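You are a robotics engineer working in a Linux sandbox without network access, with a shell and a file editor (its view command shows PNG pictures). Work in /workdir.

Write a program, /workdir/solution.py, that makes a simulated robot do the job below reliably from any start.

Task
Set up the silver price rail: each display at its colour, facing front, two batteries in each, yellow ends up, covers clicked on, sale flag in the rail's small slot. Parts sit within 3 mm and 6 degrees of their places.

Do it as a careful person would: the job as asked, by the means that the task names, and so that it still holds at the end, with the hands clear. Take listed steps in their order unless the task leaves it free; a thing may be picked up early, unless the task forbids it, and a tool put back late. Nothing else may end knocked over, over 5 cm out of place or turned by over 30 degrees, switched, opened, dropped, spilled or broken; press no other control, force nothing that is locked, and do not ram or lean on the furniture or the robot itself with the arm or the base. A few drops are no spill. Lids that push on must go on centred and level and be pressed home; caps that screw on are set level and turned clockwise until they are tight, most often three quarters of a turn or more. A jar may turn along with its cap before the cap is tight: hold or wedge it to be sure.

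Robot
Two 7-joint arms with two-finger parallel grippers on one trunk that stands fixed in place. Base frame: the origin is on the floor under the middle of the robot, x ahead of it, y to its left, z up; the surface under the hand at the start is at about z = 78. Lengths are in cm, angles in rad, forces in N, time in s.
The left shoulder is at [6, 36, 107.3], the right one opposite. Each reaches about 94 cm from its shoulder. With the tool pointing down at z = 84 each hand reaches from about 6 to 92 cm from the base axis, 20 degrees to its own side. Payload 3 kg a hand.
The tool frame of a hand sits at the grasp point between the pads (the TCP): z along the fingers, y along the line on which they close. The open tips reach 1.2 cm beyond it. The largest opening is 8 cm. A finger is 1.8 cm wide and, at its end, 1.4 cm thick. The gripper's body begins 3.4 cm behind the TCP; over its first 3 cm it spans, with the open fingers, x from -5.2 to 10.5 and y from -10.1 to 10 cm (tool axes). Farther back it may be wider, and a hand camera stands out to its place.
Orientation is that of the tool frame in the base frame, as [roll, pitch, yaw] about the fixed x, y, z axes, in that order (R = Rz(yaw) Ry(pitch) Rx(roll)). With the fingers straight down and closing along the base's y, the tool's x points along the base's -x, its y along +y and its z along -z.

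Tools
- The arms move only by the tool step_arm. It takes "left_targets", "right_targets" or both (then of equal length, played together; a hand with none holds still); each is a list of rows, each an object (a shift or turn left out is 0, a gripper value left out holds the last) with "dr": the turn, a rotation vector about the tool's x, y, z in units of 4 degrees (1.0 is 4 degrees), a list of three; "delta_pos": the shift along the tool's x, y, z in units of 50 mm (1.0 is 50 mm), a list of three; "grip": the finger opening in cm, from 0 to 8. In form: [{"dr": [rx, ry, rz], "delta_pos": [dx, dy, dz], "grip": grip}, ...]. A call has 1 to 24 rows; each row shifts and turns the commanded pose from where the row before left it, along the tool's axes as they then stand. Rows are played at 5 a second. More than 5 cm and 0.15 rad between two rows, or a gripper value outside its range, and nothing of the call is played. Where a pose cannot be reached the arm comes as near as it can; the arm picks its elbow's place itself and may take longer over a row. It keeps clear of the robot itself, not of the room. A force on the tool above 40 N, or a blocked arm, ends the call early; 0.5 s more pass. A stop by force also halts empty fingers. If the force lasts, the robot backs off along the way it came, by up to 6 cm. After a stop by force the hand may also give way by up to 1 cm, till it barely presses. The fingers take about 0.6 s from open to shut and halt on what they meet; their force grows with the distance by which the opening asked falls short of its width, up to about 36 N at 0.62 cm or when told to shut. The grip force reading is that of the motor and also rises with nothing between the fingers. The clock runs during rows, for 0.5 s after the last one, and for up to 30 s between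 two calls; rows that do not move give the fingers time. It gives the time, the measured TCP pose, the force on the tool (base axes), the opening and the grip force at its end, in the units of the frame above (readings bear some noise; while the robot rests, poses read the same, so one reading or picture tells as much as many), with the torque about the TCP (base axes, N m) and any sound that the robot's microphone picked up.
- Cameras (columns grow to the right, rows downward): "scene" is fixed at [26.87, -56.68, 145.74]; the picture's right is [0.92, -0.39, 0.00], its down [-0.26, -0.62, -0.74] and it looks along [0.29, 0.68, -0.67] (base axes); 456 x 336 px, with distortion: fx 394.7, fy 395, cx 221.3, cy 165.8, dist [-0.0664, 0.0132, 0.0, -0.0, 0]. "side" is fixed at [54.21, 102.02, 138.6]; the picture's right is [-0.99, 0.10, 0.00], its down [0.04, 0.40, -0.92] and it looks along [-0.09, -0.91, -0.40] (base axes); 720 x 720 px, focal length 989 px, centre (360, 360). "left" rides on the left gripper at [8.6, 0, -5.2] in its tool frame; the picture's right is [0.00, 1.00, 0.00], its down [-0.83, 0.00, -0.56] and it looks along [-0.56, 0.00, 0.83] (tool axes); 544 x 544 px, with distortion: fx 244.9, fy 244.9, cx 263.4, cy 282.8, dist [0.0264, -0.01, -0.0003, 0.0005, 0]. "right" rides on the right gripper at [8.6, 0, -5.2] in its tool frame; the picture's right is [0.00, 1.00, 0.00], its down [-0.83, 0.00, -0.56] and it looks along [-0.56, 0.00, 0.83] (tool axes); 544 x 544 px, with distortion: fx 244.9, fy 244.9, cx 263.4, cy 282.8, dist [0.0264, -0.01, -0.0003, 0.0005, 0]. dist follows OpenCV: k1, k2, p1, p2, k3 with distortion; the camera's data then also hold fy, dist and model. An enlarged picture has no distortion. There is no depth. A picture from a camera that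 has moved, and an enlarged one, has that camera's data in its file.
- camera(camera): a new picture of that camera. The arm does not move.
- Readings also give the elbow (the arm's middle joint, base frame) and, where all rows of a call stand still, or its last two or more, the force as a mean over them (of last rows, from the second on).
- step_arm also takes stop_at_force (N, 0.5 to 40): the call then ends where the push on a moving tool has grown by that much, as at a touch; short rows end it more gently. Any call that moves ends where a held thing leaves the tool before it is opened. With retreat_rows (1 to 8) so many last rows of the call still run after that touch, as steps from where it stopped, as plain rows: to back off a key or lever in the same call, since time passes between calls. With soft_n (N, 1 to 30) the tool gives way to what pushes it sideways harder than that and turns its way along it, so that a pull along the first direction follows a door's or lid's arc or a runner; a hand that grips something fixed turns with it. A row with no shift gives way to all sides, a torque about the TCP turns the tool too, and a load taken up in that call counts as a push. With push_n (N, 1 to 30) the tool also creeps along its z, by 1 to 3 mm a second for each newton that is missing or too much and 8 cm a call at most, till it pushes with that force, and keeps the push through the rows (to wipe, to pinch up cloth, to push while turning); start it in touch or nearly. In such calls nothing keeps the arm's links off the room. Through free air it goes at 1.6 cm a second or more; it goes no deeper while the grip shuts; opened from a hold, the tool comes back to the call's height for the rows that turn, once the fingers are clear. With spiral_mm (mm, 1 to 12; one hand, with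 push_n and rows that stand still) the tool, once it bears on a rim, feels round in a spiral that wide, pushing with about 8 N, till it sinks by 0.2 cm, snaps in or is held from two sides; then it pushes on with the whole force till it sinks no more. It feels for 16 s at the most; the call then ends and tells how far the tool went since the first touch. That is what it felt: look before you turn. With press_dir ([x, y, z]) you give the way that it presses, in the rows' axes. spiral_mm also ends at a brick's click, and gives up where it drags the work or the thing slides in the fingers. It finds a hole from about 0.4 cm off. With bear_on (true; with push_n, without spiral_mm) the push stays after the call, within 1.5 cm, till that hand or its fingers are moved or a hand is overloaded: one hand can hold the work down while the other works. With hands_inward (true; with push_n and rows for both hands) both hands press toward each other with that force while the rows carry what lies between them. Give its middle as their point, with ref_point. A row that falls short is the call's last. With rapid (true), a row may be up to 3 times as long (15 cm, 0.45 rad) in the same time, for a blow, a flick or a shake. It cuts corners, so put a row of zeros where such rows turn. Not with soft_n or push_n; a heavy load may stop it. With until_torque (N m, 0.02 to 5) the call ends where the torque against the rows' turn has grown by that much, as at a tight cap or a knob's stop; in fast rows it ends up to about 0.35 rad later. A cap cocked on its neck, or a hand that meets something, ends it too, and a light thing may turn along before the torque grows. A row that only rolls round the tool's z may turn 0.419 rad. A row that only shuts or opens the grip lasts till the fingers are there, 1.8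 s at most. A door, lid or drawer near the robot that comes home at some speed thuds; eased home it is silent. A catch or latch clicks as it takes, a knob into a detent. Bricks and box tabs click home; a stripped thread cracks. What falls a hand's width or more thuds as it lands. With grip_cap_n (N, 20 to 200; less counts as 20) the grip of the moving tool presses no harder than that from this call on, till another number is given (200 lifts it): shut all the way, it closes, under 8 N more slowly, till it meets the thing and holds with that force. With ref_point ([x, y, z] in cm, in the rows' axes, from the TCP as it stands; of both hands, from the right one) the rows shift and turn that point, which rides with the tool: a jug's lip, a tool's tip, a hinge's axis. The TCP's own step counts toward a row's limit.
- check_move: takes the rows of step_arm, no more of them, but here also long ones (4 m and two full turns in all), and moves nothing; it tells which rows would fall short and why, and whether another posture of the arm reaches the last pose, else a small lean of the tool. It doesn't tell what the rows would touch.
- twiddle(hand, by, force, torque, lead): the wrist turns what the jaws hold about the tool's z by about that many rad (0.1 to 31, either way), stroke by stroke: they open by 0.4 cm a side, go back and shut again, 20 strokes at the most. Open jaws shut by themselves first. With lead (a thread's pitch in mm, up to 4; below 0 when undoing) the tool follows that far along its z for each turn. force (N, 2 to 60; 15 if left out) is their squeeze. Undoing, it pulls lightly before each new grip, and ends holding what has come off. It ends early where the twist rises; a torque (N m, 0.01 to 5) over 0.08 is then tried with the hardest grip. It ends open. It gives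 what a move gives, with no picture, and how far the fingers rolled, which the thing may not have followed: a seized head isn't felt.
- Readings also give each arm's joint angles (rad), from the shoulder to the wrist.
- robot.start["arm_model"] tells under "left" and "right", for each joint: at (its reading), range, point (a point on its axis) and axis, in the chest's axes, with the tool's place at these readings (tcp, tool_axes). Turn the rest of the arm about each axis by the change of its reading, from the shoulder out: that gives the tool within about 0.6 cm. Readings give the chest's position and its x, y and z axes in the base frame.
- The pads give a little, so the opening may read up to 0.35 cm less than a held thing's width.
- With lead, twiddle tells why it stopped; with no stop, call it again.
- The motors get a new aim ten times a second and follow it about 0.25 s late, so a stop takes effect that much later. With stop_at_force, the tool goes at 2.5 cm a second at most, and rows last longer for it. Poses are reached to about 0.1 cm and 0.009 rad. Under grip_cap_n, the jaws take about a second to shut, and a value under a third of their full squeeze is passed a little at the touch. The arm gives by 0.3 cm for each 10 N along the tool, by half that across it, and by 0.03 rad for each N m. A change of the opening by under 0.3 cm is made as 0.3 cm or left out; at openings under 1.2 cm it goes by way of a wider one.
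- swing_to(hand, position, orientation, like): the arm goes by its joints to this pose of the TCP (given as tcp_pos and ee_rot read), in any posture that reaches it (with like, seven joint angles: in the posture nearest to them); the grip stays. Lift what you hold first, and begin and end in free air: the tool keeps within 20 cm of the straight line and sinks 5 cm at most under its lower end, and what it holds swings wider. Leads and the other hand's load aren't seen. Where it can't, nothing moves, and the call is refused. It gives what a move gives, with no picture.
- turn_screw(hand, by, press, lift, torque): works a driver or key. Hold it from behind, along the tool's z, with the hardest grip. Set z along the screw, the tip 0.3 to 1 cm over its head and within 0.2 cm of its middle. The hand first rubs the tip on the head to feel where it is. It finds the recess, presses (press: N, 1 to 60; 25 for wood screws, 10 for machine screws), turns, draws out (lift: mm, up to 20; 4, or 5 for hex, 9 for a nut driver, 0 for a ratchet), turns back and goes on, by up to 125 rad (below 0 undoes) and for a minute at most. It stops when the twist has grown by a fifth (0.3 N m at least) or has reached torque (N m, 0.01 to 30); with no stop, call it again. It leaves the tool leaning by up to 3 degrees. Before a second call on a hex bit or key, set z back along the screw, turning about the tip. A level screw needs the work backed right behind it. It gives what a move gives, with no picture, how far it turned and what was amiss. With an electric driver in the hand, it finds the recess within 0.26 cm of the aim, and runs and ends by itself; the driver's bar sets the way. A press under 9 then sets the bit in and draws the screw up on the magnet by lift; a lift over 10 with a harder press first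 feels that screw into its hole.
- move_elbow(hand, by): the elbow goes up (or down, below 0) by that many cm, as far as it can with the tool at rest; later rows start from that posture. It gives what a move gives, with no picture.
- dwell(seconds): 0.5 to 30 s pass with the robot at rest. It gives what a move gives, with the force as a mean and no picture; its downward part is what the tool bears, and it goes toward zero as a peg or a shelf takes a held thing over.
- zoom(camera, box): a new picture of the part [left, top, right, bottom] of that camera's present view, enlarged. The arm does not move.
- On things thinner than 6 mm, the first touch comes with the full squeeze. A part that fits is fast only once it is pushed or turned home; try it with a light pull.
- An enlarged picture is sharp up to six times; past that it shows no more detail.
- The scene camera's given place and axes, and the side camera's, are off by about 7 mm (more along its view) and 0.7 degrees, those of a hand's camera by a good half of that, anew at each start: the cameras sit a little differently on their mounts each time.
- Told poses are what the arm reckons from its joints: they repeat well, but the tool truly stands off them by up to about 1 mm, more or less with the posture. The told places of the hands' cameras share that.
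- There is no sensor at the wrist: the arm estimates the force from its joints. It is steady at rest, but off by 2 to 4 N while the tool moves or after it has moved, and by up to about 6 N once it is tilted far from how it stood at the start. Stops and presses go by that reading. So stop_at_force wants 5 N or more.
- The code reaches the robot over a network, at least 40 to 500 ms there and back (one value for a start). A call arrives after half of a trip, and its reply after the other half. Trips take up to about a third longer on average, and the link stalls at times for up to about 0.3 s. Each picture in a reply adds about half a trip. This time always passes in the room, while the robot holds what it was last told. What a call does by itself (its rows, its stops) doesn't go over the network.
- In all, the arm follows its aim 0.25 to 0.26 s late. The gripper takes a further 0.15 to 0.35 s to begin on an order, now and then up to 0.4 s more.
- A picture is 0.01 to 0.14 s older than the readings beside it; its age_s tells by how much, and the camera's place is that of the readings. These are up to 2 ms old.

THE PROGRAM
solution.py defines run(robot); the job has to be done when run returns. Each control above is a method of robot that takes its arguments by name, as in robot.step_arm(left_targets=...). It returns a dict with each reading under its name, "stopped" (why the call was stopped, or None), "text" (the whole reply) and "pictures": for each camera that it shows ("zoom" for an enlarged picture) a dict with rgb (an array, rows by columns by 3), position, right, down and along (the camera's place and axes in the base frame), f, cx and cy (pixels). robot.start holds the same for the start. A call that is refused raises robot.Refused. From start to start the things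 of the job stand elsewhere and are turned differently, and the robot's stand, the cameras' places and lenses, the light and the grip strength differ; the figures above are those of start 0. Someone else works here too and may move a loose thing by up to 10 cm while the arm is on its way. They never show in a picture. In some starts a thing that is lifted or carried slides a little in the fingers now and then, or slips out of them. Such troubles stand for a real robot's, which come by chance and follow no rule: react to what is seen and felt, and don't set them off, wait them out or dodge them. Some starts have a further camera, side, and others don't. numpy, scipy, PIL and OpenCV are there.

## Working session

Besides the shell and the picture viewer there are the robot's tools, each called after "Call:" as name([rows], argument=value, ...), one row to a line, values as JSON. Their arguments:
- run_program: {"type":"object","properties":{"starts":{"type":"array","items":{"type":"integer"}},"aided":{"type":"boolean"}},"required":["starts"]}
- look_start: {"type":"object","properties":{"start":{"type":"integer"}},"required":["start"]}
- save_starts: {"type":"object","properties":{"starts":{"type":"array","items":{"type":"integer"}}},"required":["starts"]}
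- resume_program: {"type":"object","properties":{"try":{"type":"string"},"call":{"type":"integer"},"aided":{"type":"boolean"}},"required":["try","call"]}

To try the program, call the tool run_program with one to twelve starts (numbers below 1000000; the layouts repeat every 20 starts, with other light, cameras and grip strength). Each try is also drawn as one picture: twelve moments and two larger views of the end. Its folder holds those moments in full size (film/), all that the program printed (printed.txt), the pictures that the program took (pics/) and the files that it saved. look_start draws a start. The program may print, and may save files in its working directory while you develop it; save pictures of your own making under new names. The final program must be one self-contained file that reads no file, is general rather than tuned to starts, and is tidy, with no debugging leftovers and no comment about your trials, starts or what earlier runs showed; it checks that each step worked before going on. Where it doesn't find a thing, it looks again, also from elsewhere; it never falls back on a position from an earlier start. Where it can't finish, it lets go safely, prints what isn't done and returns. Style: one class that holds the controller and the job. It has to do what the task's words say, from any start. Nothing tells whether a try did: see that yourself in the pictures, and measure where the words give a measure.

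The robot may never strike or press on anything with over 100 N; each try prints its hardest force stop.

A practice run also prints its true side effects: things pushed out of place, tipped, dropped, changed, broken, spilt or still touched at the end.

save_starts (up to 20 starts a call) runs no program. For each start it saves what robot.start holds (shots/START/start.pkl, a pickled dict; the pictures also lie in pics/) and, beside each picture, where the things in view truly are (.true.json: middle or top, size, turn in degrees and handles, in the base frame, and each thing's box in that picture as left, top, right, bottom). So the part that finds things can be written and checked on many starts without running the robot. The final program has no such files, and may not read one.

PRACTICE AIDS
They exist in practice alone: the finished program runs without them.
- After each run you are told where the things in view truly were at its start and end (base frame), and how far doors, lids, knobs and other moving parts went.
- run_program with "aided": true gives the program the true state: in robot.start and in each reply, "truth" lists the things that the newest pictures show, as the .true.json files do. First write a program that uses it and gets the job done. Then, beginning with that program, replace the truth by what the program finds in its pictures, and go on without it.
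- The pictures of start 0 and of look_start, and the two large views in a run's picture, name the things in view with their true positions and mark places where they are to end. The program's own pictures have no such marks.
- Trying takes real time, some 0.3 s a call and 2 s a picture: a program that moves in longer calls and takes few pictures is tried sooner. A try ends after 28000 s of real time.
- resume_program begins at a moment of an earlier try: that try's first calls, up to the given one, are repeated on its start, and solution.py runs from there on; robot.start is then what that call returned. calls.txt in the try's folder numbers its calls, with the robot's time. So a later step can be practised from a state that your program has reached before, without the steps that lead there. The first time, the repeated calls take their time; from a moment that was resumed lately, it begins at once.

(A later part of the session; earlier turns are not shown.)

```bash
cd /workdir; cat dev/src/a_head.py dev/src/b_ctl.py
```

```text
"""Set up the price rail: displays, batteries, covers and the sale flag.

Lengths are in cm, angles in rad, forces in N, hues in degrees. A pose is a 4 x 4 matrix in the
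base frame. A thing's own frame sits at its middle: x toward its back, y along it, z up.

Things are found and measured by laying their shapes (edges and painted spots) over the pictures
of the hand cameras.
"""
from contextlib import suppress
from itertools import product
from types import SimpleNamespace

import cv2
import numpy as np
from numpy.linalg import inv, norm
from scipy.optimize import least_squares
from scipy.spatial.transform import Rotation

AXES = np.eye(3)
X, Y, Z = AXES
DOWN = np.diag([-1.0, 1.0, -1.0, 1.0])
SIDES = {"left": 1, "right": -1}
OTHER = {"left": "right", "right": "left"}
SHOULDERS = {hand: np.array([6.0, 36.0 * side, 107.3]) for hand, side in SIDES.items()}
TABLE_HEIGHT = 78.0
FINGERTIP = 1.2
# The gripper's body as boxes that reach back to the wrist: least x, most x, half of y, front z. The camera is last.
PALM = ((-2.0, 2.0, 10.3, -3.4), (-2.8, 2.8, 10.3, -6.0), (-5.3, 0.0, 1.9, -3.5), (-5.5, 5.5, 9.5, -10.0),
        (0.0, 7.0, 1.5, -7.0), (9.0, 10.6, 1.5, -5.8), (6.8, 9.4, 1.5, -4.5))

POCKETS = (-7.5, 2.5, 12.5)
SLOT = -15.0
BORES = (-2.0, 2.0)
YELLOW, RED, BLUE = 46.0, 0.0, 205.0

# How far a pose may be off, as shifts and turns: along the base's axes, or the tool's for a held part.
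STANDING = (0.4, 0.4, 0.15, 0.03, 0.03, 0.06)
LOOSE = (0.3, 0.3, 0.3, 0.06, 0.06, 0.06)
MEASURED = (0.1, 0.1, 0.08, 0.015, 0.015, 0.01)
HELD = (0.3, 0.1, 0.5, 0.02, 0.08, 0.02)

# Views of the left hand (the right one's mirror them): shift from the middle, yaw, pitch, distance.
SURVEY = (((0, 0), 0.4, -0.1, 34), ((-2, 13), 0, 0.4, 28), ((0, -12), 0, -0.3, 26),
          ((-3, -10), -0.8, 0.1, 24), ((4, 4), -1.57, 0, 21))
# Pairs of views (yaw, pitch) for a search.
SIGHTS = (((0, 0.3), (-0.5, -0.1)), ((-1.4, 0.2), (0.5, 0.1)), ((-2.0, 0.1), (0, -0.3)))
CLOSE_UPS = ((1.1, -0.1), (0, -0.1), (-1.4, -0.1), (-2.8, -0.1))
# Shifts along the tool's x and y with which a part is offered to its seat, one after the other.
OFFERS = ((0, 0), (0, 0), (0.07, 0), (-0.07, 0), (0, 0.07), (0, -0.07), (0.14, 0), (-0.14, 0), (0.1, 0.08),
          (-0.1, -0.08), (0.1, -0.08), (-0.1, 0.08), (0.22, 0), (-0.22, 0))

TRIES = 12  # for each part
PROMISING = 2.5  # the highest cost of a shove that is likely to free a part
SEEDS = 200000  # random poses with which a search begins
UNSEEN = 0.3  # the rating of what a picture does not show
# What a sample of a shape looks like: two kinds of edges, then spots, the first in the thing's own colour.
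EDGE, CONTOUR, OWN, VIVID, PLAIN, PALE, DARK = range(7)
SAMPLE = np.dtype([("point", "f4", 3), ("along", "f4", 3), ("faces", "f4", (2, 3)),
                   ("rounding", "f4"), ("look", "i4")])


def frame(position=(0, 0, 0), turn=(0, 0, 0)):
    """Pose from a position and a rotation vector; also for stacks of them."""
    pose = np.zeros(np.broadcast_shapes(np.shape(position), np.shape(turn))[:-1] + (4, 4))
    pose[..., :3, :3], pose[..., :3, 3], pose[..., 3, 3] = Rotation.from_rotvec(turn).as_matrix(), position, 1
    return pose


QUARTER_TURNS = frame(turn=Rotation.create_group("O").as_rotvec())


def place(pose):
    return pose[..., :3, 3]


def apply(pose, points):
    return np.asarray(points) @ pose[:3, :3].T + place(pose)


def nudged(pose, step, axes=AXES):
    """The pose shifted by step[:3] and turned about its own origin by step[3:], along axes."""
    step = np.asarray(step, float)
    moved = frame(turn=step[..., 3:] @ axes.T) @ pose
    moved[..., :3, 3] = place(pose) + step[..., :3] @ axes.T
    return moved


def raised(pose, height):
    return frame(Z * height) @ pose


def offset(start, end, axes=AXES):
    """The step that nudges one pose into another."""
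    turn = Rotation.from_matrix(end[:3, :3] @ start[:3, :3].T).as_rotvec()
    return np.r_[(place(end) - place(start)) @ axes, turn @ axes]


def backed(tool, distance):
    return tool @ frame(-Z * distance)


def heading(pose):
    return np.arctan2(pose[..., 1, 0] - pose[..., 0, 1], pose[..., 0, 0] + pose[..., 1, 1])


def levelled(pose):
    return frame(place(pose), Z * heading(pose))


def tool_pose(position, yaw=0.0, tilt=(0, 0)):
    """Pose of a tool that points down, is turned by yaw and then tilted about the base's x and y."""
    return frame(position, (*tilt, 0)) @ frame(turn=Z * yaw) @ DOWN


def wrapped(angle, middle):
    return middle + (angle - middle + np.pi) % (2 * np.pi) - np.pi


def tool_yaw(tool, hand="left"):
    """The yaw of a tool, within the span through which the wrist of that hand can turn."""
    return wrapped(heading(tool @ DOWN), -1.15 * SIDES[hand])


def tool_tilt(tool):
    return offset(tool_pose(place(tool), tool_yaw(tool)), tool)[3:5]


def unit(vectors):
    return vectors / np.maximum(norm(vectors, axis=-1, keepdims=True), 1e-9)


def ramp(value, low, high):
    return np.clip((value - low) / (high - low), 0, 1)


def corners(pose, size):
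    return apply(pose, np.array(list(product((-0.5, 0.5), repeat=3))) * size)


def gap_between(boxes, others):
    """A lower bound on the distance of two groups of boxes (poses, size); below 0 where they overlap."""
    least = np.inf
    for (back, size), (pose, other_size) in product([(inv(pose), size) for pose, size in boxes], others):
        between = back @ pose
        turn, shift = between[..., :3, :3], place(between)
        first = abs(shift) - (size + abs(turn) @ other_size) / 2
        second = abs(np.einsum("...i,...ij->...j", shift, turn)) - (other_size + size @ abs(turn)) / 2
        least = np.minimum(least, np.maximum(first, second).max(-1))
    return least


def first_hit(eye, rays, boxes):
    """How many ray lengths lie between the eye and the nearest of the boxes."""
    nearest = np.full(len(rays), np.inf)
    for pose, size in boxes:
        start, way = apply(inv(pose), eye), rays @ pose[:3, :3] + 1e-9
        low, high = (-size / 2 - start) / way, (size / 2 - start) / way
        enter, leave = np.minimum(low, high).max(1), np.maximum(low, high).min(1)
        nearest = np.where((enter < leave) & (enter > 0), np.minimum(nearest, enter), nearest)
    return nearest


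def picked(image, pixels):
    """The values of an image at a grid of points that may lie between its pixels."""
    return cv2.remap(image, pixels.astype(np.float32), None, cv2.INTER_LINEAR, borderMode=cv2.BORDER_REPLICATE)


def samples(points, along, face, other_face, look, rounding=0.0):
    """Points of a shape with their direction, the faces that meet there and what they look like."""
    made = np.zeros(len(points), SAMPLE)
    made["point"], made["along"], made["look"], made["rounding"] = points, along, look, rounding
    made["faces"][:, 0], made["faces"][:, 1] = face, other_face
    return made


def spaced(length, step):
    count = max(1, round(length / step))
    return ((np.arange(count) + 0.5) / count - 0.5)[:, None] * length


def block(middle, size, rounding=0.0, steps=(0.4, 0.4, 0.4)):
    """The twelve edges of a box, sampled in steps along its axes."""
    edges = []
    for axis, first, second in product(range(3), (-1, 1), (-1, 1)):
        face, other = first * AXES[axis - 1], second * AXES[axis - 2]
        centre = middle + (face + other) * (np.array(size) / 2 - rounding * (1 - 0.5 ** 0.5))
        points = centre + spaced(size[axis] - 2 * rounding, steps[axis]) * AXES[axis]
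        edges.append(samples(points, AXES[axis], face, other, EDGE, rounding))
    return np.concatenate(edges)


def outline(middle, size, face, step=0.4):
    """The border of a rectangle on a face."""
    first, second = np.flatnonzero(size)
    return np.concatenate([
        samples(middle + sign * AXES[across] * size[across] / 2 + spaced(size[along], step) * AXES[along],
                AXES[along], face, face, EDGE)
        for (along, across), sign in product(((first, second), (second, first)), (-1, 1))])


def painted(middle, size, face, look, step=0.9):
    """Spots all over a rectangle on a face."""
    grid = product(*(spaced(length, step)[:, 0] for length in size))
    return samples(np.add(middle, list(grid)), X, face, face, look)


def walls(middle, size, look, step=0.9):
    """Spots on the four upright faces of a box."""
    return np.concatenate([painted(middle + face * size / 2, size * (1 - abs(face)), face, look, step)
                           for face in (X, -X, Y, -Y)])


def spokes(count, shift=0.0):
    angles = (np.arange(count) + shift) * 2 * np.pi / count
    return np.c_[np.cos(angles), np.sin(angles), np.zeros(count)]


def ring(middle, diameter, face=None, look=EDGE, wall=False, count=16):
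    """A level circle that lies on a face, on the wall of a rod, or between the two."""
    out = spokes(count)
    face = out if face is None else face
    return samples(middle + out * diameter / 2, np.cross(Z, out), face, out if wall else face, look)


def rod(heights, diameter, count=16):
    """The lines of an upright rod; of these the two that bound it in a picture show."""
    return np.concatenate([samples(Z * height + spokes(count) * diameter / 2, Z, spokes(count, -0.5),
                                   spokes(count, 0.5), CONTOUR) for height in heights])


def holds_on(box, closing, ways, shifts, depths, leans=(0,)):
    """Holds on a box: the tool comes along a way, shifted off the middle, reaches in by a depth and leans."""
    middle, size = np.array(box)
    holds = []
    for way, shift, depth, lean, flip in product(ways, shifts, depths, leans, (1, -1)):
        side = np.cross(closing, way)
        tips = frame(middle + side * shift - way * (abs(way) @ size / 2 - depth - FINGERTIP + 0.9 * abs(lean)))
        tips[:3, :3] = np.c_[flip * side, flip * closing, way]
        cost = 3 * (depths[0] - depth) + abs(shift) + 3 * abs(lean)
        holds.append((backed(tips @ frame(turn=Y * lean), FINGERTIP), norm(closing * size), cost))
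    return holds


def shape(name, size, solids, parts, entry=0.0, turns=1, holds=()):
    """A kind of thing. A part goes entry deep into its seat, which takes it in so many turns about z."""
    every = np.random.default_rng(0).permutation(np.concatenate(parts))
    holds = np.array(list(holds), [("tool", "f8", (4, 4)), ("width", "f8"), ("cost", "f8")])
    return SimpleNamespace(name=name, size=np.array(size, float), edges=every[every["look"] <= CONTOUR],
                           spots=every[every["look"] > CONTOUR], entry=entry, holds=holds,
                           solids=[(frame(middle), np.array(extent, float)) for middle, extent in solids],
                           turns=frame(turn=np.outer(np.arange(turns), Z) * 2 * np.pi / turns))


def board_shape():
    slab, rack = ((0, 0, -0.9), (20.5, 48.4, 1.4)), ((-4.75, -17, 0.7), (8.6, 12.4, 1.8))
    return shape("parts board", (20.5, 48.4, 3.2), [slab, rack], [
        block(*slab, steps=(1, 1, 1)), block(*rack, steps=(0.7, 0.7, 0.7)),
        painted((2.3, 0, -0.2), (3.6, 48, 0), Z, OWN, 1.8), painted((7, -21.5, -0.2), (6, 5, 0), Z, OWN, 2),
        painted((-4.75, -17, 1.6), (8, 12, 0), Z, PALE, 2)])


def rail_shape():
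    body = ((0, 0, 0), (4.88, 36, 3))
    parts = [block(*body, steps=(0.7, 0.7, 0.7)), outline((0, SLOT, 1.5), (0.46, 2.07, 0), Z, 0.3),
             painted((1.8, 0, 1.5), (0.5, 36, 0), Z, PLAIN, 3), painted((-1.5, -15, 1.5), (1, 5, 0), Z, PLAIN)]
    for y in POCKETS:
        parts += [outline((0, y, 1.5), (2.28, 8.48, 0), Z, 0.6), outline((-1.85, y, 1.5), (0.9, 8, 0), Z, 0.5),
                  painted((-1.85, y, 1.5), (0.5, 7.6, 0), Z, VIVID, 0.7),
                  painted((-1.85, y + 4.9, 1.5), (0.5, 1, 0), Z, PLAIN, 0.4)]
    return shape("rail", body[1], [body], parts)


def display_shape():
    body, neck = ((0, 0, -0.26), (2.2, 8.4, 6.12)), ((0, 0, 3.1), (1.6, 7.76, 0.6))
    parts = [block(*body, rounding=0.1), block(*neck), outline((-1.1, 0, 0.37), (0, 7.23, 3.82), -X),
             painted((-1.1, 0, 0.38), (0, 6.6, 3.2), -X, PLAIN), painted((-1.1, 0, -2), (0, 8, 0.5), -X, OWN),
             painted((1.1, 0, 0.2), (0, 8, 4.6), X, OWN), painted((0, 0, 3.4), (1.2, 7.4, 0), Z, DARK, 0.7),
             painted((0, 0, -3.4), (1.8, 8, 0), -Z, OWN)]
    for sign, bore in zip((-1, 1), BORES):
        parts += [ring((0, bore, 3.4), 1.12, Z, count=20),
                  painted((0, 4.2 * sign, 0.2), (1.8, 0, 4.6), Y * sign, OWN, 0.8),
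                  painted((0.97 * sign, 0, 2.8), (0.1, 8, 0), Z, OWN)]
    whole = ((0, 0, 0), (2.2, 8.4, 6.8))
    holds = (holds_on(whole, X, (-Z, Z), (0, -2.5, 2.5), (2.1, 1.5, 1.0, 0.7, 0.4))
             + holds_on(whole, X, (-Y, Y), (0, -1.8, 1.8), (2.0, 1.0))
             + holds_on(whole, Z, (-X, X), (0, -1.5, 1.5, -3, 3), (0.45, 0.0)))
    return shape("display", whole[1], [body, neck], parts, entry=1.4, holds=holds)


def battery_shape():
    width, top, band = 1.04, 2.1, 0.76
    parts = [rod(np.arange(-2, 2, 0.25), width), ring(Z * top, width, Z, wall=True, count=24),
             ring(Z * band, width, count=24), ring(Z * -2.12, width - 0.02, -Z, wall=True, count=24),
             ring(Z * 2.22, 0.38, Z, count=8), ring(Z * top, 0.72, Z, OWN, count=8)]
    parts += [ring(Z * height, width, look=OWN, count=8) for height in (1.0, 1.4, 1.8)]
    parts += [ring(Z * height, width, look=DARK, count=8) for height in (0.4, -0.3, -1.5)]
    whole = ((0, 0, 0), (width, width, 4.44))
    holds = holds_on(whole, Y, (-X, X), (0, -0.7, 0.7, -1.4, 1.4), (-0.3, -0.45))
    holds += holds_on(whole, Z, (-X, X), (0, -0.5, 0.5), (-0.3, -0.45, -0.8))
    holds += holds_on(whole, Y, (X,), (0, -1.4, 1.4), (-0.3,), (0.3, -0.3, 0.5))
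    holds += holds_on(whole, Z, (X,), (0, -0.5, 0.5), (-0.3,), (0.3, -0.3, 0.5))
    for closing in spokes(8)[:4]:
        holds += holds_on(whole, closing, (-Z, Z), (0,), (0.9, 0.4))
        holds += holds_on(whole, closing, (-Z, Z), (0,), (0.9,), (0.5, -0.5))
    return shape("battery", whole[1], [((0, 0, -0.07), (0.8, 0.8, 4.3))], parts, entry=3.4, turns=8, holds=holds)


def cover_shape():
    body = ((0, 0, 0), np.array((2.2, 8.4, 2.0)))
    parts = [block(*body, rounding=0.15, steps=(0.1, 0.3, 0.1)), outline(-Z, (1.76, 7.96, 0), -Z, 0.3),
             painted(Z, (2.2, 8.4, 0), Z, PALE, 0.7), painted(-Z, (2.2, 8.4, 0), -Z, PLAIN), walls(*body, PLAIN)]
    holds = (holds_on(body, X, (-Z,), (0, -1, 1, -2, 2), (0.2, 0.0))
             + holds_on(body, X, (Z,), (0, -1.5, 1.5, -3, 3), (0.25, 0.0))
             + holds_on(body, Z, (-X, X), (0, -1.5, 1.5, -3, 3), (0.45, 0.1))
             + holds_on(body, X, (-Y, Y), (0,), (1.2, 0.5)))
    return shape("cover", body[1], [body], parts, entry=1.6, turns=2, holds=holds)


def flag_shape():
    stem, head = ((0, 0, -1.64), (0.38, 2.0, 7.32)), ((0, 0, 3.71), (0.38, 5.2, 3.42))
    parts = [block(*stem, rounding=0.05), block(*head, rounding=0.15), painted(Z * 5.4, (0.1, 5, 0), Z, OWN, 0.5)]
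    for face in (X, -X):
        parts += [painted(face * 0.19 - Z, (0, 1.8, 6), face, OWN),
                  painted(face * 0.2 + Z * 2.45, (0, 5, 0.3), face, OWN, 0.6),
                  painted(face * 0.2 + Z * 5.05, (0, 5, 0.3), face, OWN, 0.6)]
    for face in (Y, -Y):
        parts += [painted(face - Z, (0.1, 0, 6), face, OWN), painted(face * 2.6 + Z * 3.75, (0.1, 0, 3), face, OWN)]
    holds = (holds_on(head, Y, (-Z,), (0,), (0.5, 0.2)) + holds_on(stem, Y, (Z,), (0,), (1.5,))
             + holds_on(head, Y, (-X, X), (0,), (-0.85, -0.95))
             + holds_on(((0, 0, 0.6), stem[1]), Y, (-X, X), (0,), (-0.85, -0.95))
             + holds_on(stem, Y, (-X, X), (-0.8, 0.8, -2.4, 2.4), (-0.85, -0.95)))
    return shape("sale flag", (0.4, 5.2, 10.8), [stem, head], parts, entry=2.0, turns=2, holds=holds)


BOARD, RAIL, DISPLAY = board_shape(), rail_shape(), display_shape()
BATTERY, COVER, FLAG = battery_shape(), cover_shape(), flag_shape()


def new_thing(shape, hue):
    """A thing in the room. A part is given a host and a seat: the mouth of its place in the host's frame."""
    return SimpleNamespace(shape=shape, hue=hue, pose=np.eye(4), origin=None, in_tool=None, width=None,
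                           host=None, seat=None, fitted=False, clicked=False, tries=0, shoves=[],
                           misses=np.zeros(len(shape.holds)))


def loose(thing):
    """Tells whether a thing is a part that still waits to be fitted."""
    return thing.host is not None and not thing.fitted


def hand_boxes(tool, opening):
    """The fingers, the body and the camera of a hand; also for stacks of poses and openings."""
    boxes = []
    for sign in (-1, 1):
        finger = np.multiply.outer(np.minimum(opening, 8) / 2, sign * Y)
        boxes += [(finger + (0, sign * 0.72, 0.1), (1.8, 1.44, 2.2)),
                  (finger + (0, sign * 1.6, -2.2), (2.2, 3.0, 2.4))]
    boxes += [(((low + high) / 2, 0, front - 8), (high - low, 2 * half, 16)) for low, high, half, front in PALM]
    return [(tool @ frame(middle), np.array(size, float)) for middle, size in boxes]


def strain(hand, tool):
    """How awkward poses are for an arm, by its reach and the roll of its wrist; infinite where it can't take them."""
    axes, flange = tool[..., :3, :3], place(backed(tool, 20.7)) - SHOULDERS[hand]
    forearm = np.einsum("...i,...ij->...j", unit(flange * (0.7, 0.7, 1) - 30 * Z), axes) * (1, 1, 0)
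    reach = norm(flange - 8.8 * np.einsum("...ij,...j->...i", axes, unit(forearm)), axis=-1)
    yaw = SIDES[hand] * tool_yaw(tool, hand)
    roll = wrapped(SIDES[hand] * np.arctan2(-forearm[..., 1], -forearm[..., 0]), yaw)
    able = (reach < 71.3) & (abs(roll + 0.75) < 2.55) & (abs(yaw + 1.15) < 3) & (norm(forearm, axis=-1) > 0.35)
    able &= norm(flange + SHOULDERS[hand] - SHOULDERS[OTHER[hand]], axis=-1) > 36
    return np.where(able, ((roll + 0.6) / 1.8) ** 4 + 0.3 * abs(yaw) + 0.3 * np.maximum(0, reach - 63), np.inf)


class RailSetter:
    """Drives the arms and the cameras, and does the job with them."""

    def __init__(self, robot):
        self.robot = robot
        self.random = np.random.default_rng(0)
        self.things = []
        self.hand = None
        self.held = None
        self.reply = robot.start
        self.tools = {hand: self.reading(hand) for hand in SIDES}
        self.mounts = {hand: [] for hand in SIDES}
        self.camera_errors = {hand: np.eye(4) for hand in SIDES}
        self.whites = {}
        self.lenses = {}
        self.rail = None
        self.board = None

    # ---- arms

    @property
    def tool(self):
        return self.tools[self.hand]

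    @property
    def opening(self):
        return self.reply[self.hand + "_width"]

    def reading(self, hand):
        turn = Rotation.from_euler("xyz", self.reply[hand + "_ee_rot"]).as_rotvec()
        return frame(self.reply[hand + "_tcp_pos"], turn)

    def set_tool(self, hand, pose):
        self.tools[hand] = pose
        if self.held and hand == self.hand:
            self.held.pose = pose @ self.held.in_tool

    def play(self, rows, **options):
        """Plays rows with the working hand; tells whether they ran to their end."""
        for first in range(0, len(rows), 24):
            self.reply = self.robot.step_arm(**{self.hand + "_targets": rows[first:first + 24]}, **options)
            self.set_tool(self.hand, self.reading(self.hand))
            if self.reply["stopped"]:
                return False
        return True

    def move(self, goal, stride=None, grip=None, easing=(), **options):
        """Takes the tool straight to a pose, more gently with a load; extra rows end the easing distances before it."""
        stride = stride or (1.5 if self.held else 4.0)
        start, end = (np.r_[place(tool), tool_yaw(tool, self.hand), tool_tilt(tool)] for tool in (self.tool, goal))
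        length, turn = norm((end - start)[:3]), norm((end - start)[3:])
        shares = np.linspace(0, 1, int(max(length / stride, turn / 0.12)) + 2)
        shares = np.union1d(shares, [1 - distance / length for distance in easing if distance < length])
        path = [tool_pose(stop[:3], stop[3], stop[4:]) for stop in start + np.outer(shares, end - start)]
        rows = []
        for before, after in zip(path, path[1:]):
            step = offset(before, after, before[:3, :3])
            rows.append({"delta_pos": (step[:3] / 5).tolist(), "dr": (np.degrees(step[3:]) / 4).tolist()})
        if grip is not None:
            rows[0]["grip"] = min(8.0, float(grip))
        return self.play(rows, **options)

    def feel(self, goal):
        """Moves slowly, at the end more so, and stops at a touch."""
        return self.move(goal, stride=0.5, easing=(0.3, 0.2, 0.1), stop_at_force=7)

    def grip(self, opening):
        self.play([{"grip": min(8.0, float(opening))}])

    def overhead(self, tool):
        """A pose drawn back along the fingers till the hand and its load pass over everything."""
        boxes = hand_boxes(tool, 8) + (self.solids(self.held, tool @ self.held.in_tool) if self.held else [])
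        tops = [self.top(thing) for thing in self.things if thing is not self.held] + [TABLE_HEIGHT + 11]
        climb = max(tops) + 1.2 - min(corners(*box)[:, 2].min() for box in boxes)
        return backed(tool, max(0.0, climb) / max(0.5, -tool[2, 2]))

    def rise(self):
        goal = self.overhead(self.tool)
        if norm(place(goal) - place(self.tool)) < 0.3:
            return True
        return self.move(goal, stop_at_force=15) if self.held else self.move(goal)

    def unwind(self):
        """Swings an arm whose shoulder has wound up back into its plain posture, high above the table."""
        joints = self.reply[self.hand + "_joint angles"]
        if max(abs(joints[0]), abs(joints[2])) < 2.0:
            return
        self.move(tool_pose((50, 30 * SIDES[self.hand], 110), tool_yaw(self.tool)))
        with suppress(self.robot.Refused):
            self.reply = self.robot.swing_to(hand=self.hand, position=self.reply[self.hand + "_tcp_pos"],
                                             orientation=self.reply[self.hand + "_ee_rot"],
                                             like=[0, 0, 0, 2.2, 0, 1.1, joints[6]])
            self.set_tool(self.hand, self.reading(self.hand))

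    def travel(self, goal, grip=None):
        """Goes up, then across to a pose, or to above it where it lies low."""
        goal = self.overhead(goal)
        if not self.rise():
            return False
        self.unwind()
        if not self.move(goal, grip=grip):
            return False
        return norm(place(goal) - place(self.tool)) < 0.8 or self.move(goal)

    def park(self, hand):
        self.hand = hand
        goal = tool_pose((36, 46 * SIDES[hand], 110))
        if norm(place(goal) - place(self.tool)) > 3:
            self.move(raised(self.tool, max(0.0, 102 - place(self.tool)[2])))
            self.move(goal)

    def use(self, hand):
        """Makes a hand the working one, with the other out of its way."""
        if hand != self.hand:
            self.park(OTHER[hand])
            self.hand = hand

    # ---- things

    def set_pose(self, thing, pose):
        """Moves a thing along with what sits in it."""
        for other in self.things:
            if other.host is thing and other.fitted:
                self.set_pose(other, pose @ inv(thing.pose) @ other.pose)
        thing.pose = pose
        if thing is self.held:
            thing.in_tool = inv(self.tool) @ pose

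    @staticmethod
    def top(thing):
        return corners(thing.pose, thing.shape.size)[:, 2].max()

    @staticmethod
    def solids(thing, pose=None):
        return [((thing.pose if pose is None else pose) @ middle, size) for middle, size in thing.shape.solids]

    def table(self):
        height = place(self.board.pose)[2] - BOARD.size[2] / 2 if self.board else TABLE_HEIGHT - 1
        return frame(Z * (height - 5)), np.array([400, 400, 10])

    def margin(self, poses):
        """How far inside the rim of the board poses lie."""
        return (BOARD.size / 2 - abs(place(inv(self.board.pose) @ poses)))[..., :2].min(-1)

    def obstacles(self, but):
        return [box for thing in self.things if thing is not but for box in self.solids(thing)]

    def ground(self, points, boxes):
        """The height of the table, or of the boxes on it, at these points."""
        sky = points[0] + 1000 * Z
        return sky[2] + (points - sky)[:, 2] * first_hit(sky, points - sky, boxes + [self.table()])

    # ---- pictures

    def make_view(self, hand, picture):
        """A picture without distortion and colour cast, with its camera and its edges."""
        told = frame(picture["position"], Rotation.from_matrix(
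            np.array([picture["right"], picture["down"], picture["along"]]).T).as_rotvec())
        lens = np.array([[picture["f"], 0, picture["cx"] - 0.5],
                         [0, picture.get("fy", picture["f"]), picture["cy"] - 0.5], [0, 0, 1]])
        image = np.asarray(picture["rgb"], np.float32)
        if picture.get("dist") is not None:
            maps = cv2.initUndistortRectifyMap(lens, np.array(picture["dist"], float), None, lens,
                                               image.shape[1::-1], cv2.CV_32FC1)
            image = cv2.remap(image, *maps, cv2.INTER_CUBIC, borderMode=cv2.BORDER_REPLICATE)
        if hand not in self.whites:
            self.whites[hand], self.lenses[hand] = self.white_of(image), lens
        image = cv2.GaussianBlur(np.maximum(image, 0) / self.whites[hand], (0, 0), 0.8)

        self.mounts[hand].append(offset(np.eye(4), inv(self.reading(hand)) @ told))
        self.set_tool(hand, told @ inv(self.mount(hand)))
        own, other = (hand_boxes(self.tools[side], self.reply[side + "_width"]) for side in (hand, OTHER[hand]))
        load = self.held if hand == self.hand else None
        gap, normal = self.edge_maps(image)
        return SimpleNamespace(hand=hand, told=told, lens=lens, image=image, gap=gap, normal=normal,
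                               hsv=cv2.split(cv2.cvtColor(image, cv2.COLOR_RGB2HSV)), screens=own[:-1] + other,
                               load=load, load_boxes=self.solids(load) if load else [])

    @staticmethod
    def white_of(image):
        """The colour of the light grey things in a wide picture."""
        pixels = image[::4, ::4].reshape(-1, 3) + 1
        pixels = pixels[pixels.min(1) > 0.6 * pixels.max(1)]
        light = pixels[pixels.sum(1) > np.percentile(pixels.sum(1), 60)]
        return np.median(light, axis=0)

    @staticmethod
    def edge_maps(image):
        """For each pixel, the distance to the nearest edge and that edge's normal."""
        contrast = cv2.GaussianBlur(np.log(image + 0.25), (0, 0), 0.6)
        slopes = np.stack([cv2.Sobel(contrast, cv2.CV_32F, 1, 0), cv2.Sobel(contrast, cv2.CV_32F, 0, 1)], -1) / 8
        strongest = (slopes ** 2).sum(-1).argmax(-1)
        slope = np.take_along_axis(slopes, strongest[..., None, None], 2)[:, :, 0]
        low = max(0.009, 2.5 * float(np.median(norm(slope, axis=-1))))
        scaled = (slope * 10000).astype(np.int16)
        edges = cv2.Canny(scaled[..., 0].copy(), scaled[..., 1].copy(), low * 10000, low * 18000, L2gradient=True)
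        edges[0, 0] = 255
        gap, nearest = cv2.distanceTransformWithLabels(255 - edges, cv2.DIST_L2, 5, labelType=cv2.DIST_LABEL_PIXEL)
        return gap, unit(slope[edges > 0])[nearest - 1]

    def mount(self, hand):
        """The told camera in the tool's frame, as the mean of all readings."""
        return nudged(np.eye(4), np.mean(self.mounts[hand], axis=0))

    def camera(self, view):
        return view.told @ self.camera_errors[view.hand]

    def look(self, *boxes):
        """A picture from the working hand, enlarged on the boxes (pose, size) where there are any."""
        if boxes:
            points = np.vstack([corners(pose, size + 1.6) for pose, size in boxes])
            camera = self.tool @ self.mount(self.hand) @ self.camera_errors[self.hand]
            pixels = np.clip(self.project(camera, self.lenses[self.hand], points)[0], 0, 543)
            low, high = pixels.min(0), pixels.max(0)
            span = int(max(120, *(high - low)))
            if span < 450:
                left, top = np.clip((low + high - span) / 2, 0, 544 - span).astype(int).tolist()
                reply = self.robot.zoom(camera=self.hand, box=[left, top, left + span, top + span])
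                return self.make_view(self.hand, reply["pictures"]["zoom"])
        return self.make_view(self.hand, self.robot.camera(camera=self.hand)["pictures"][self.hand])

    def look_from(self, target, yaw, pitch, distance, *boxes):
        """A picture of a point from a given side; the right hand's yaw mirrors the left one's."""
        tool = frame(turn=Z * yaw * SIDES[self.hand]) @ frame(turn=Y * pitch) @ DOWN
        sight = apply(self.mount(self.hand), unit(np.array([0, -0.2, 1])) * distance)
        self.travel(frame(target - apply(tool, sight)) @ tool)
        return self.look(*boxes)

    @staticmethod
    def project(camera, lens, points):
        seen = apply(inv(camera), points) @ lens.T
        return seen[:, :2] / np.maximum(seen[:, 2:], 0.5), seen[:, 2]
```

```bash
cd /workdir; cat dev/src/c_vis.py
```

```text
    # ---- laying shapes over pictures

    def screens(self, view, thing):
        """The boxes that may hide a thing in a view."""
        others = [other for other in self.things if other is not thing and other is not view.load]
        boxes = view.screens + [box for other in others for box in self.solids(other)]
        return boxes + (view.load_boxes if view.load is not thing else [])

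    def scorer(self, thing, views, known=False):
        """A function that rates poses of a thing by how well they explain the views, from 0 to 1.

        Unless the thing is known to be about there, a pose that lacks its colour loses up to half of that.
        """
        layers = []
        for view in views:
            camera, (rows, columns) = self.camera(view), view.gap.shape
            grid = np.stack(np.meshgrid(np.arange(2, columns + 2, 4), np.arange(2, rows + 2, 4), 1), -1)
            rays = grid.reshape(-1, 3) @ inv(view.lens).T @ camera[:3, :3].T
            free = first_hit(place(camera), rays, self.screens(view, thing)).reshape(grid.shape[:2]) + 0.5
            free[[0, -1]] = free[:, [0, -1]] = 0
            hue, saturation, value = view.hsv
            vivid = ramp(saturation, 0.3, 0.5)
            own = vivid * np.exp(-(((hue - (thing.hue or 0) + 180) % 360 - 180) / 18) ** 2)
            looks = np.stack([own, vivid, 1 - vivid, (1 - vivid) * ramp(value, 0.25, 0.6), ramp(value, 0.8, 0.45)])
            layers.append((view, inv(camera), free, looks))

        def score(poses, blur, count=None):
            """Edges count up to about blur cm from where they should be; count limits the samples."""
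            by_edges, by_spots, by_colour = np.concatenate([
                [self.rate(thing.shape, chunk, blur, count, *layer) for layer in layers]
                for chunk in np.array_split(poses, len(poses) // 4000 + 1)], -1).swapaxes(0, 1)
            return np.mean(by_edges + by_spots * (known or ramp(by_colour, 0, UNSEEN)), 0) / 2
        return score

    @staticmethod
    def rate(shape, poses, blur, count, view, to_camera, free, looks):
        """Rates poses in one view: by the edges, by all spots, and by the spots of the thing's own colour."""
        local = (to_camera @ poses)[:, :3].astype(np.float32)
        eyes = -np.einsum("mij,mi->mj", local[:, :, :3], local[:, :, 3])
        matrix = view.lens.astype(np.float32) @ local

        def sight(group):
            """Where samples lie in the picture, whether they are hidden, and how far the eye is over their faces."""
            x, y, depth = (matrix[:, :, :3] @ group["point"].T + matrix[:, :, 3:]).swapaxes(0, 1)
            x, y = x / np.maximum(depth, 0.5), y / np.maximum(depth, 0.5)
            pixel = tuple(np.clip(at + 0.5, 0, size - 1).astype(int) for at, size in zip((y, x), view.gap.shape))
            seen = (depth > 1) & (depth < free[pixel[0] // 4, pixel[1] // 4])
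            over = [eyes @ faces.T - (group["point"] * faces).sum(1) for faces in group["faces"].swapaxes(0, 1)]
            return x, y, depth, pixel, seen, over

        def mean(fits, facing):
            weight = facing * np.where(seen, 1, 0.15)
            return ((weight * np.where(seen, fits, UNSEEN)).sum(1) + UNSEEN) / (weight.sum(1) + 1)

        edges, spots = shape.edges[:count], shape.spots[:count]
        x, y, depth, pixel, seen, (first, second) = sight(edges)
        dx, dy, dz = (matrix[:, :, :3] @ edges["along"].T).swapaxes(0, 1)
        dx, dy, normal = dx - x * dz, dy - y * dz, view.normal[pixel]
        across = (dx * normal[..., 0] + dy * normal[..., 1]) ** 2 / (dx ** 2 + dy ** 2 + 1e-6)
        width = (blur * float(view.lens[0, 0]) / np.maximum(depth, 1)) ** 2 + 2
        by_edges = mean(np.exp(-view.gap[pixel] ** 2 / (2 * width) - 6 * across),
                        np.where(edges["look"] == CONTOUR, first * second < 0, np.maximum(first, second) > 0))

        _, _, _, pixel, seen, (first, _) = sight(spots)
        fits = looks[(spots["look"] - OWN, *pixel)]
        facing = ramp(first / norm(eyes, axis=1, keepdims=True), 0.15, 0.45)  # faces seen at a slant mirror the room
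        return by_edges, mean(fits, facing), mean(fits, facing * (spots["look"] == OWN))

    def unevenness(self, cover, pose, views):
        """How much the closed faces of a cover in this pose look like its open side, from 0 to 1."""
        steps = [0.0]
        for view, face, aside in product(views, (X, -X, Z), (0, -0.5, 0.5)):
            camera = self.camera(view)
            line = apply(pose, face * COVER.size / 2 + np.cross(face, Y) * aside + spaced(7.8, 0.1) * Y)
            rays, screens = line - place(camera), [(middle, size + 0.6) for middle, size in self.screens(view, cover)]
            facing = unit(rays.mean(0)) @ pose[:3, :3] @ face < -0.25
            if facing and (first_hit(place(camera), rays, screens) > 1).all():
                values = picked(view.hsv[2], self.project(camera, view.lens, line)[0][None])[0] + 0.05
                steps.append(abs(np.log(values[4:] / values[:-4])).max())
        return ramp(max(steps), 0.1, 0.25)

    def climb(self, score, pose, spread, axes=AXES):
        """The best rated pose within about spread of the given one."""
        spread, steps = np.array(spread), np.zeros((1, 6))
        for scale, count in ((1, 1500), (0.5, 500), (0.3, 400), (0.18, 300), (0.1, 300), (0.05, 200)):
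            parents = steps[self.random.integers(len(steps), size=count)]
            steps = np.vstack([steps, parents + self.random.normal(size=(count, 6)) * spread * scale])
            rating = score(nudged(pose, steps, axes), blur=max(0.04, 0.4 * scale * spread[:3].max()), count=200)
            rating -= 0.002 * ((steps / spread) ** 2).sum(1)
            steps = steps[np.argsort(-rating)[:max(3, int(30 * scale))]]
        return nudged(pose, steps[0], axes)

    def match(self, thing, pose, view, window):
        """Pairs the edge points of a thing that are in sight with the edges found near them."""
        camera, edges = self.camera(view), thing.shape.edges
        eye = apply(inv(pose), place(camera))
        first, second = np.einsum("nfi,ni->fn", edges["faces"], eye - edges["point"]) > 0
        crest = unit(edges["faces"].sum(1))
        rim = unit(np.cross(edges["along"], edges["point"] - eye))
        rim *= np.sign((rim * crest).sum(1))[:, None]
        points = edges["point"] + (edges["rounding"] * (first ^ second))[:, None] * (rim - crest)

        world = apply(pose, points)
        pixels, depth = self.project(camera, view.lens, world)
        boxes = [(middle, size - 0.05) for middle, size in self.screens(view, thing)]
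        boxes += [(middle, size - 0.16) for middle, size in self.solids(thing, pose)]
        seen = np.where(edges["look"] == CONTOUR, first ^ second, first | second) & (depth > 2)
        seen &= ((pixels > 10) & (pixels < np.array(view.gap.shape[::-1]) - 10)).all(1)
        seen &= first_hit(place(camera), world - place(camera), boxes) > 1
        if not seen.any():
            return None
        points, pixels, scale = points[seen], pixels[seen], view.lens[0, 0] / depth[seen]
        along = unit(self.project(camera, view.lens, apply(pose, points + 0.01 * edges["along"][seen]))[0] - pixels)
        normal = along[:, ::-1] * (-1, 1)

        steps = np.arange(-16, 16.1, 0.5)
        line = pixels[:, None] + steps[:, None] * normal[:, None]
        profile = np.mean([picked(view.image, line + shift * along[:, None]) for shift in range(-2, 3)], 0)
        slope = norm(profile[:, 2:] - profile[:, :-2], axis=-1)
        before, slope, after, steps = slope[:, :-2], slope[:, 1:-1], slope[:, 2:], steps[2:-2]
        contrast = slope / (norm(profile[:, 2:-2], axis=-1) + 0.4)
        near = np.exp(-0.5 * (steps / np.maximum(window * scale, 1.2)[:, None]) ** 2)
        merit = np.sqrt(np.minimum(contrast, 0.1)) * near * (slope >= before) * (slope > after) * (contrast > 0.008)
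        best = np.arange(len(points)), merit.argmax(1)
        fine = 0.25 * (before - after)[best] / np.minimum((before + after - 2 * slope)[best], -1e-9)
        found = (merit[best] > 0) & (near[best] > 0.1)
        weight = ramp(contrast[best], 0, 0.03) / np.hypot(0.5, 0.025 * scale)
        return SimpleNamespace(camera=camera, lens=view.lens, points=points[found],
                               normal=(normal * weight[:, None])[found],
                               pixels=(pixels + (steps[best[1]] + fine)[:, None] * normal)[found])

    def refine(self, thing, pose, views, spread, axes=AXES):
        """Fits a pose to the edges near it; the thing's last pose counts as known to within spread."""
        def misfit(step):
            tried = nudged(pose, step, axes)
            parts = [2 * offset(thing.pose, tried, axes) / spread]
            for pair in pairs:
                pixels, _ = self.project(pair.camera, pair.lens, apply(tried, pair.points))
                miss = ((pixels - pair.pixels) * pair.normal).sum(1)
                parts.append(np.sign(miss) * np.sqrt(np.log1p(miss ** 2)))
            return np.concatenate(parts)

        for window in (0.1, 0.06, 0.04):
            pairs = list(filter(None, (self.match(thing, pose, view, window) for view in views)))
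            pose = nudged(pose, least_squares(misfit, np.zeros(6), x_scale="jac", max_nfev=20).x, axes)
        return pose

    def measure(self, thing, views, spread, axes=AXES, least=0.5):
        """The pose of a thing that is within about spread of its last one, or None if it isn't there.

        It counts as unmoved unless another pose explains the views better.
        """
        score, spread = self.scorer(thing, views, known=True), np.array(spread)
        starts = thing.pose, self.climb(score, thing.pose, spread, axes)
        poses = np.array([self.refine(thing, start, views, spread, axes) for start in starts])
        ratings = score(poses, blur=0.06) - (0, 0.02)
        return poses[ratings.argmax()] if ratings.max() > least else None

    def locate(self, thing, views, spread, axes=AXES, least=0.5):
        """Updates the pose of a thing from views, if they show it near its last one."""
        if thing is self.rail:
            self.set_pose(thing, levelled(thing.pose))
            spread = np.minimum(spread, (1, 1, 0.04, 0.002, 0.002, 0.02))
        pose = self.measure(thing, views, spread, axes, least)
        if pose is not None:
            self.set_pose(thing, pose)
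        return pose is not None

    def calibrate(self, landmarks, views):
        """Finds how the hand cameras sit on their mounts, from things that all views must agree on."""
        sightings = [(index, view, self.measure(thing, [view], np.repeat((0.7, 0.015), 3)))
                     for index, thing in enumerate(landmarks) for view in views]
        sightings = [(index, view, inv(self.camera(view)) @ pose)
                     for index, view, pose in sightings if pose is not None]

        def state(steps):
            errors = dict(zip(SIDES, nudged(np.eye(4), steps[:2])))
            return errors, [nudged(thing.pose, step) for thing, step in zip(landmarks, steps[2:])]

        def misfit(steps):
            steps = steps.reshape(-1, 6)
            errors, poses = state(steps)
            parts = [offset(poses[index], view.told @ errors[view.hand] @ seen) / np.repeat((0.06, 0.004), 3)
                     for index, view, seen in sightings]
            parts += [offset(levelled(pose), pose)[3:5] / 0.002 for pose in poses]
            return np.concatenate(parts + list(steps[:2] / np.repeat((0.5, 0.008), 3)))

        result = least_squares(misfit, np.zeros(6 * len(landmarks) + 12), loss="soft_l1", x_scale="jac")
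        self.camera_errors, poses = state(result.x.reshape(-1, 6))
        for thing, pose in zip(landmarks, poses):
            self.set_pose(thing, levelled(pose))
        return all(len({id(view) for _, view, _ in sightings if view.hand == hand}) >= 3 for hand in SIDES)

    def standing(self, shape, middle, extent):
        """Random poses of a thing that stands anywhere in a region."""
        return frame(middle + self.random.uniform(-1, 1, (SEEDS, 3)) * extent + Z * shape.size[2] / 2,
                     self.random.uniform(-np.pi, np.pi, (SEEDS, 1)) * Z)

    def strewn(self, thing, middle, radius):
        """Random poses of a thing that stands, lies or leans on what is round a place."""
        size = thing.shape.size
        poses = self.standing(thing.shape, middle, radius * (X + Y))
        if thing is not self.rail:
            lean = self.random.normal(size=(SEEDS, 3)) * self.random.exponential(0.12, (SEEDS, 1))
            poses = poses @ frame(turn=lean) @ self.random.choice(QUARTER_TURNS, SEEDS)
        feet = place(poses) + self.random.normal(size=(SEEDS, 3)) * (X + Y) * size.max() / 5
        ground = self.ground(feet, self.obstacles(but=thing))
        poses[:, 2, 3] = ground + abs(poses[:, 2, :3]) @ size / 2 + 0.2 - self.random.exponential(0.4, SEEDS)
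        return poses

    def candidates(self, thing, views, poses, count):
        """The likeliest poses of a thing near any of the given ones, best first."""
        score, turn = self.scorer(thing, views), min(0.3, 1.5 / thing.shape.size.max())
        lean = turn if poses[:, 2, 2].min() < 0.99 else 0.002
        spread = np.array((0.6, 0.6, 0.4, lean, lean, turn))
        poses = poses[np.argsort(-self.scorer(thing, views[:2])(poses, blur=0.7, count=20))[:8000]]
        poses = poses[gap_between([(poses, np.zeros(3))], self.obstacles(but=thing) + [self.table()]) > -0.5]
        for keep, blur in ((600, 0.5), (300, 0.3), (200, 0.2)):
            poses = poses[np.argsort(-score(poses, blur=blur, count=100))[:keep]]
            steps = self.random.normal(size=(8, len(poses), 6)) * spread * blur * 1.5
            tried = [poses] + [nudged(poses, step) for step in steps]
            ratings = [score(group, blur=blur, count=100) for group in tried]
            poses = np.array(tried)[np.argmax(ratings, 0), np.arange(len(poses))]
        poses, best = poses[np.argsort(-np.max(ratings, 0))], []
        while len(poses) and len(best) < count:
            best.append(self.climb(score, poses[0], 0.7 * spread))
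            near = norm(place(poses) - place(poses[0]), axis=1) < 2.5
            poses = poses[~near | (abs(poses[:, :3, 2] @ poses[0, :3, 2]) < 0.9)]
        return sorted((pose for pose in best if not self.taken(thing, pose)),
                      key=lambda pose: -score(pose[None], blur=0.1)[0])

    def taken(self, thing, pose):
        """Tells whether a pose is that of a known twin of a thing, or lies deep inside something."""
        twins = [other for other in self.things if other.shape is thing.shape and other is not thing]
        depth = -gap_between([(pose, np.zeros(3))], self.obstacles(but=thing) + [self.table()])
        return depth > 0.6 or any(norm(place(pose) - place(other.pose)) < 1 for other in twins)

    def confirm(self, thing, pose, views, least=0.5):
        """Takes a candidate pose for a thing if the views bear it out."""
        if self.taken(thing, pose):
            return False
        last, turn = thing.pose, min(0.06, 0.4 / thing.shape.size.max())
        lean = 0.02 if pose[2, 2] > 0.999 else turn
        self.set_pose(thing, pose)
        self.locate(thing, views, (0.15, 0.15, 0.15, lean, lean, turn), least=0)
        borne_out = self.scorer(thing, views)(thing.pose[None], blur=0.06)[0] > least
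        if not borne_out:
            self.set_pose(thing, last)
        return borne_out

    def discover(self, shape, hue, views, middle, extent, wanted=1):
        """Adds up to so many new things of one kind from a region, and returns them."""
        found = []
        for pose in self.candidates(new_thing(shape, hue), views, self.standing(shape, middle, extent), 2 * wanted + 4):
            thing = new_thing(shape, hue)
            if len(found) < wanted and self.confirm(thing, pose, views):
                found.append(thing)
                self.things.append(thing)
        return found
```

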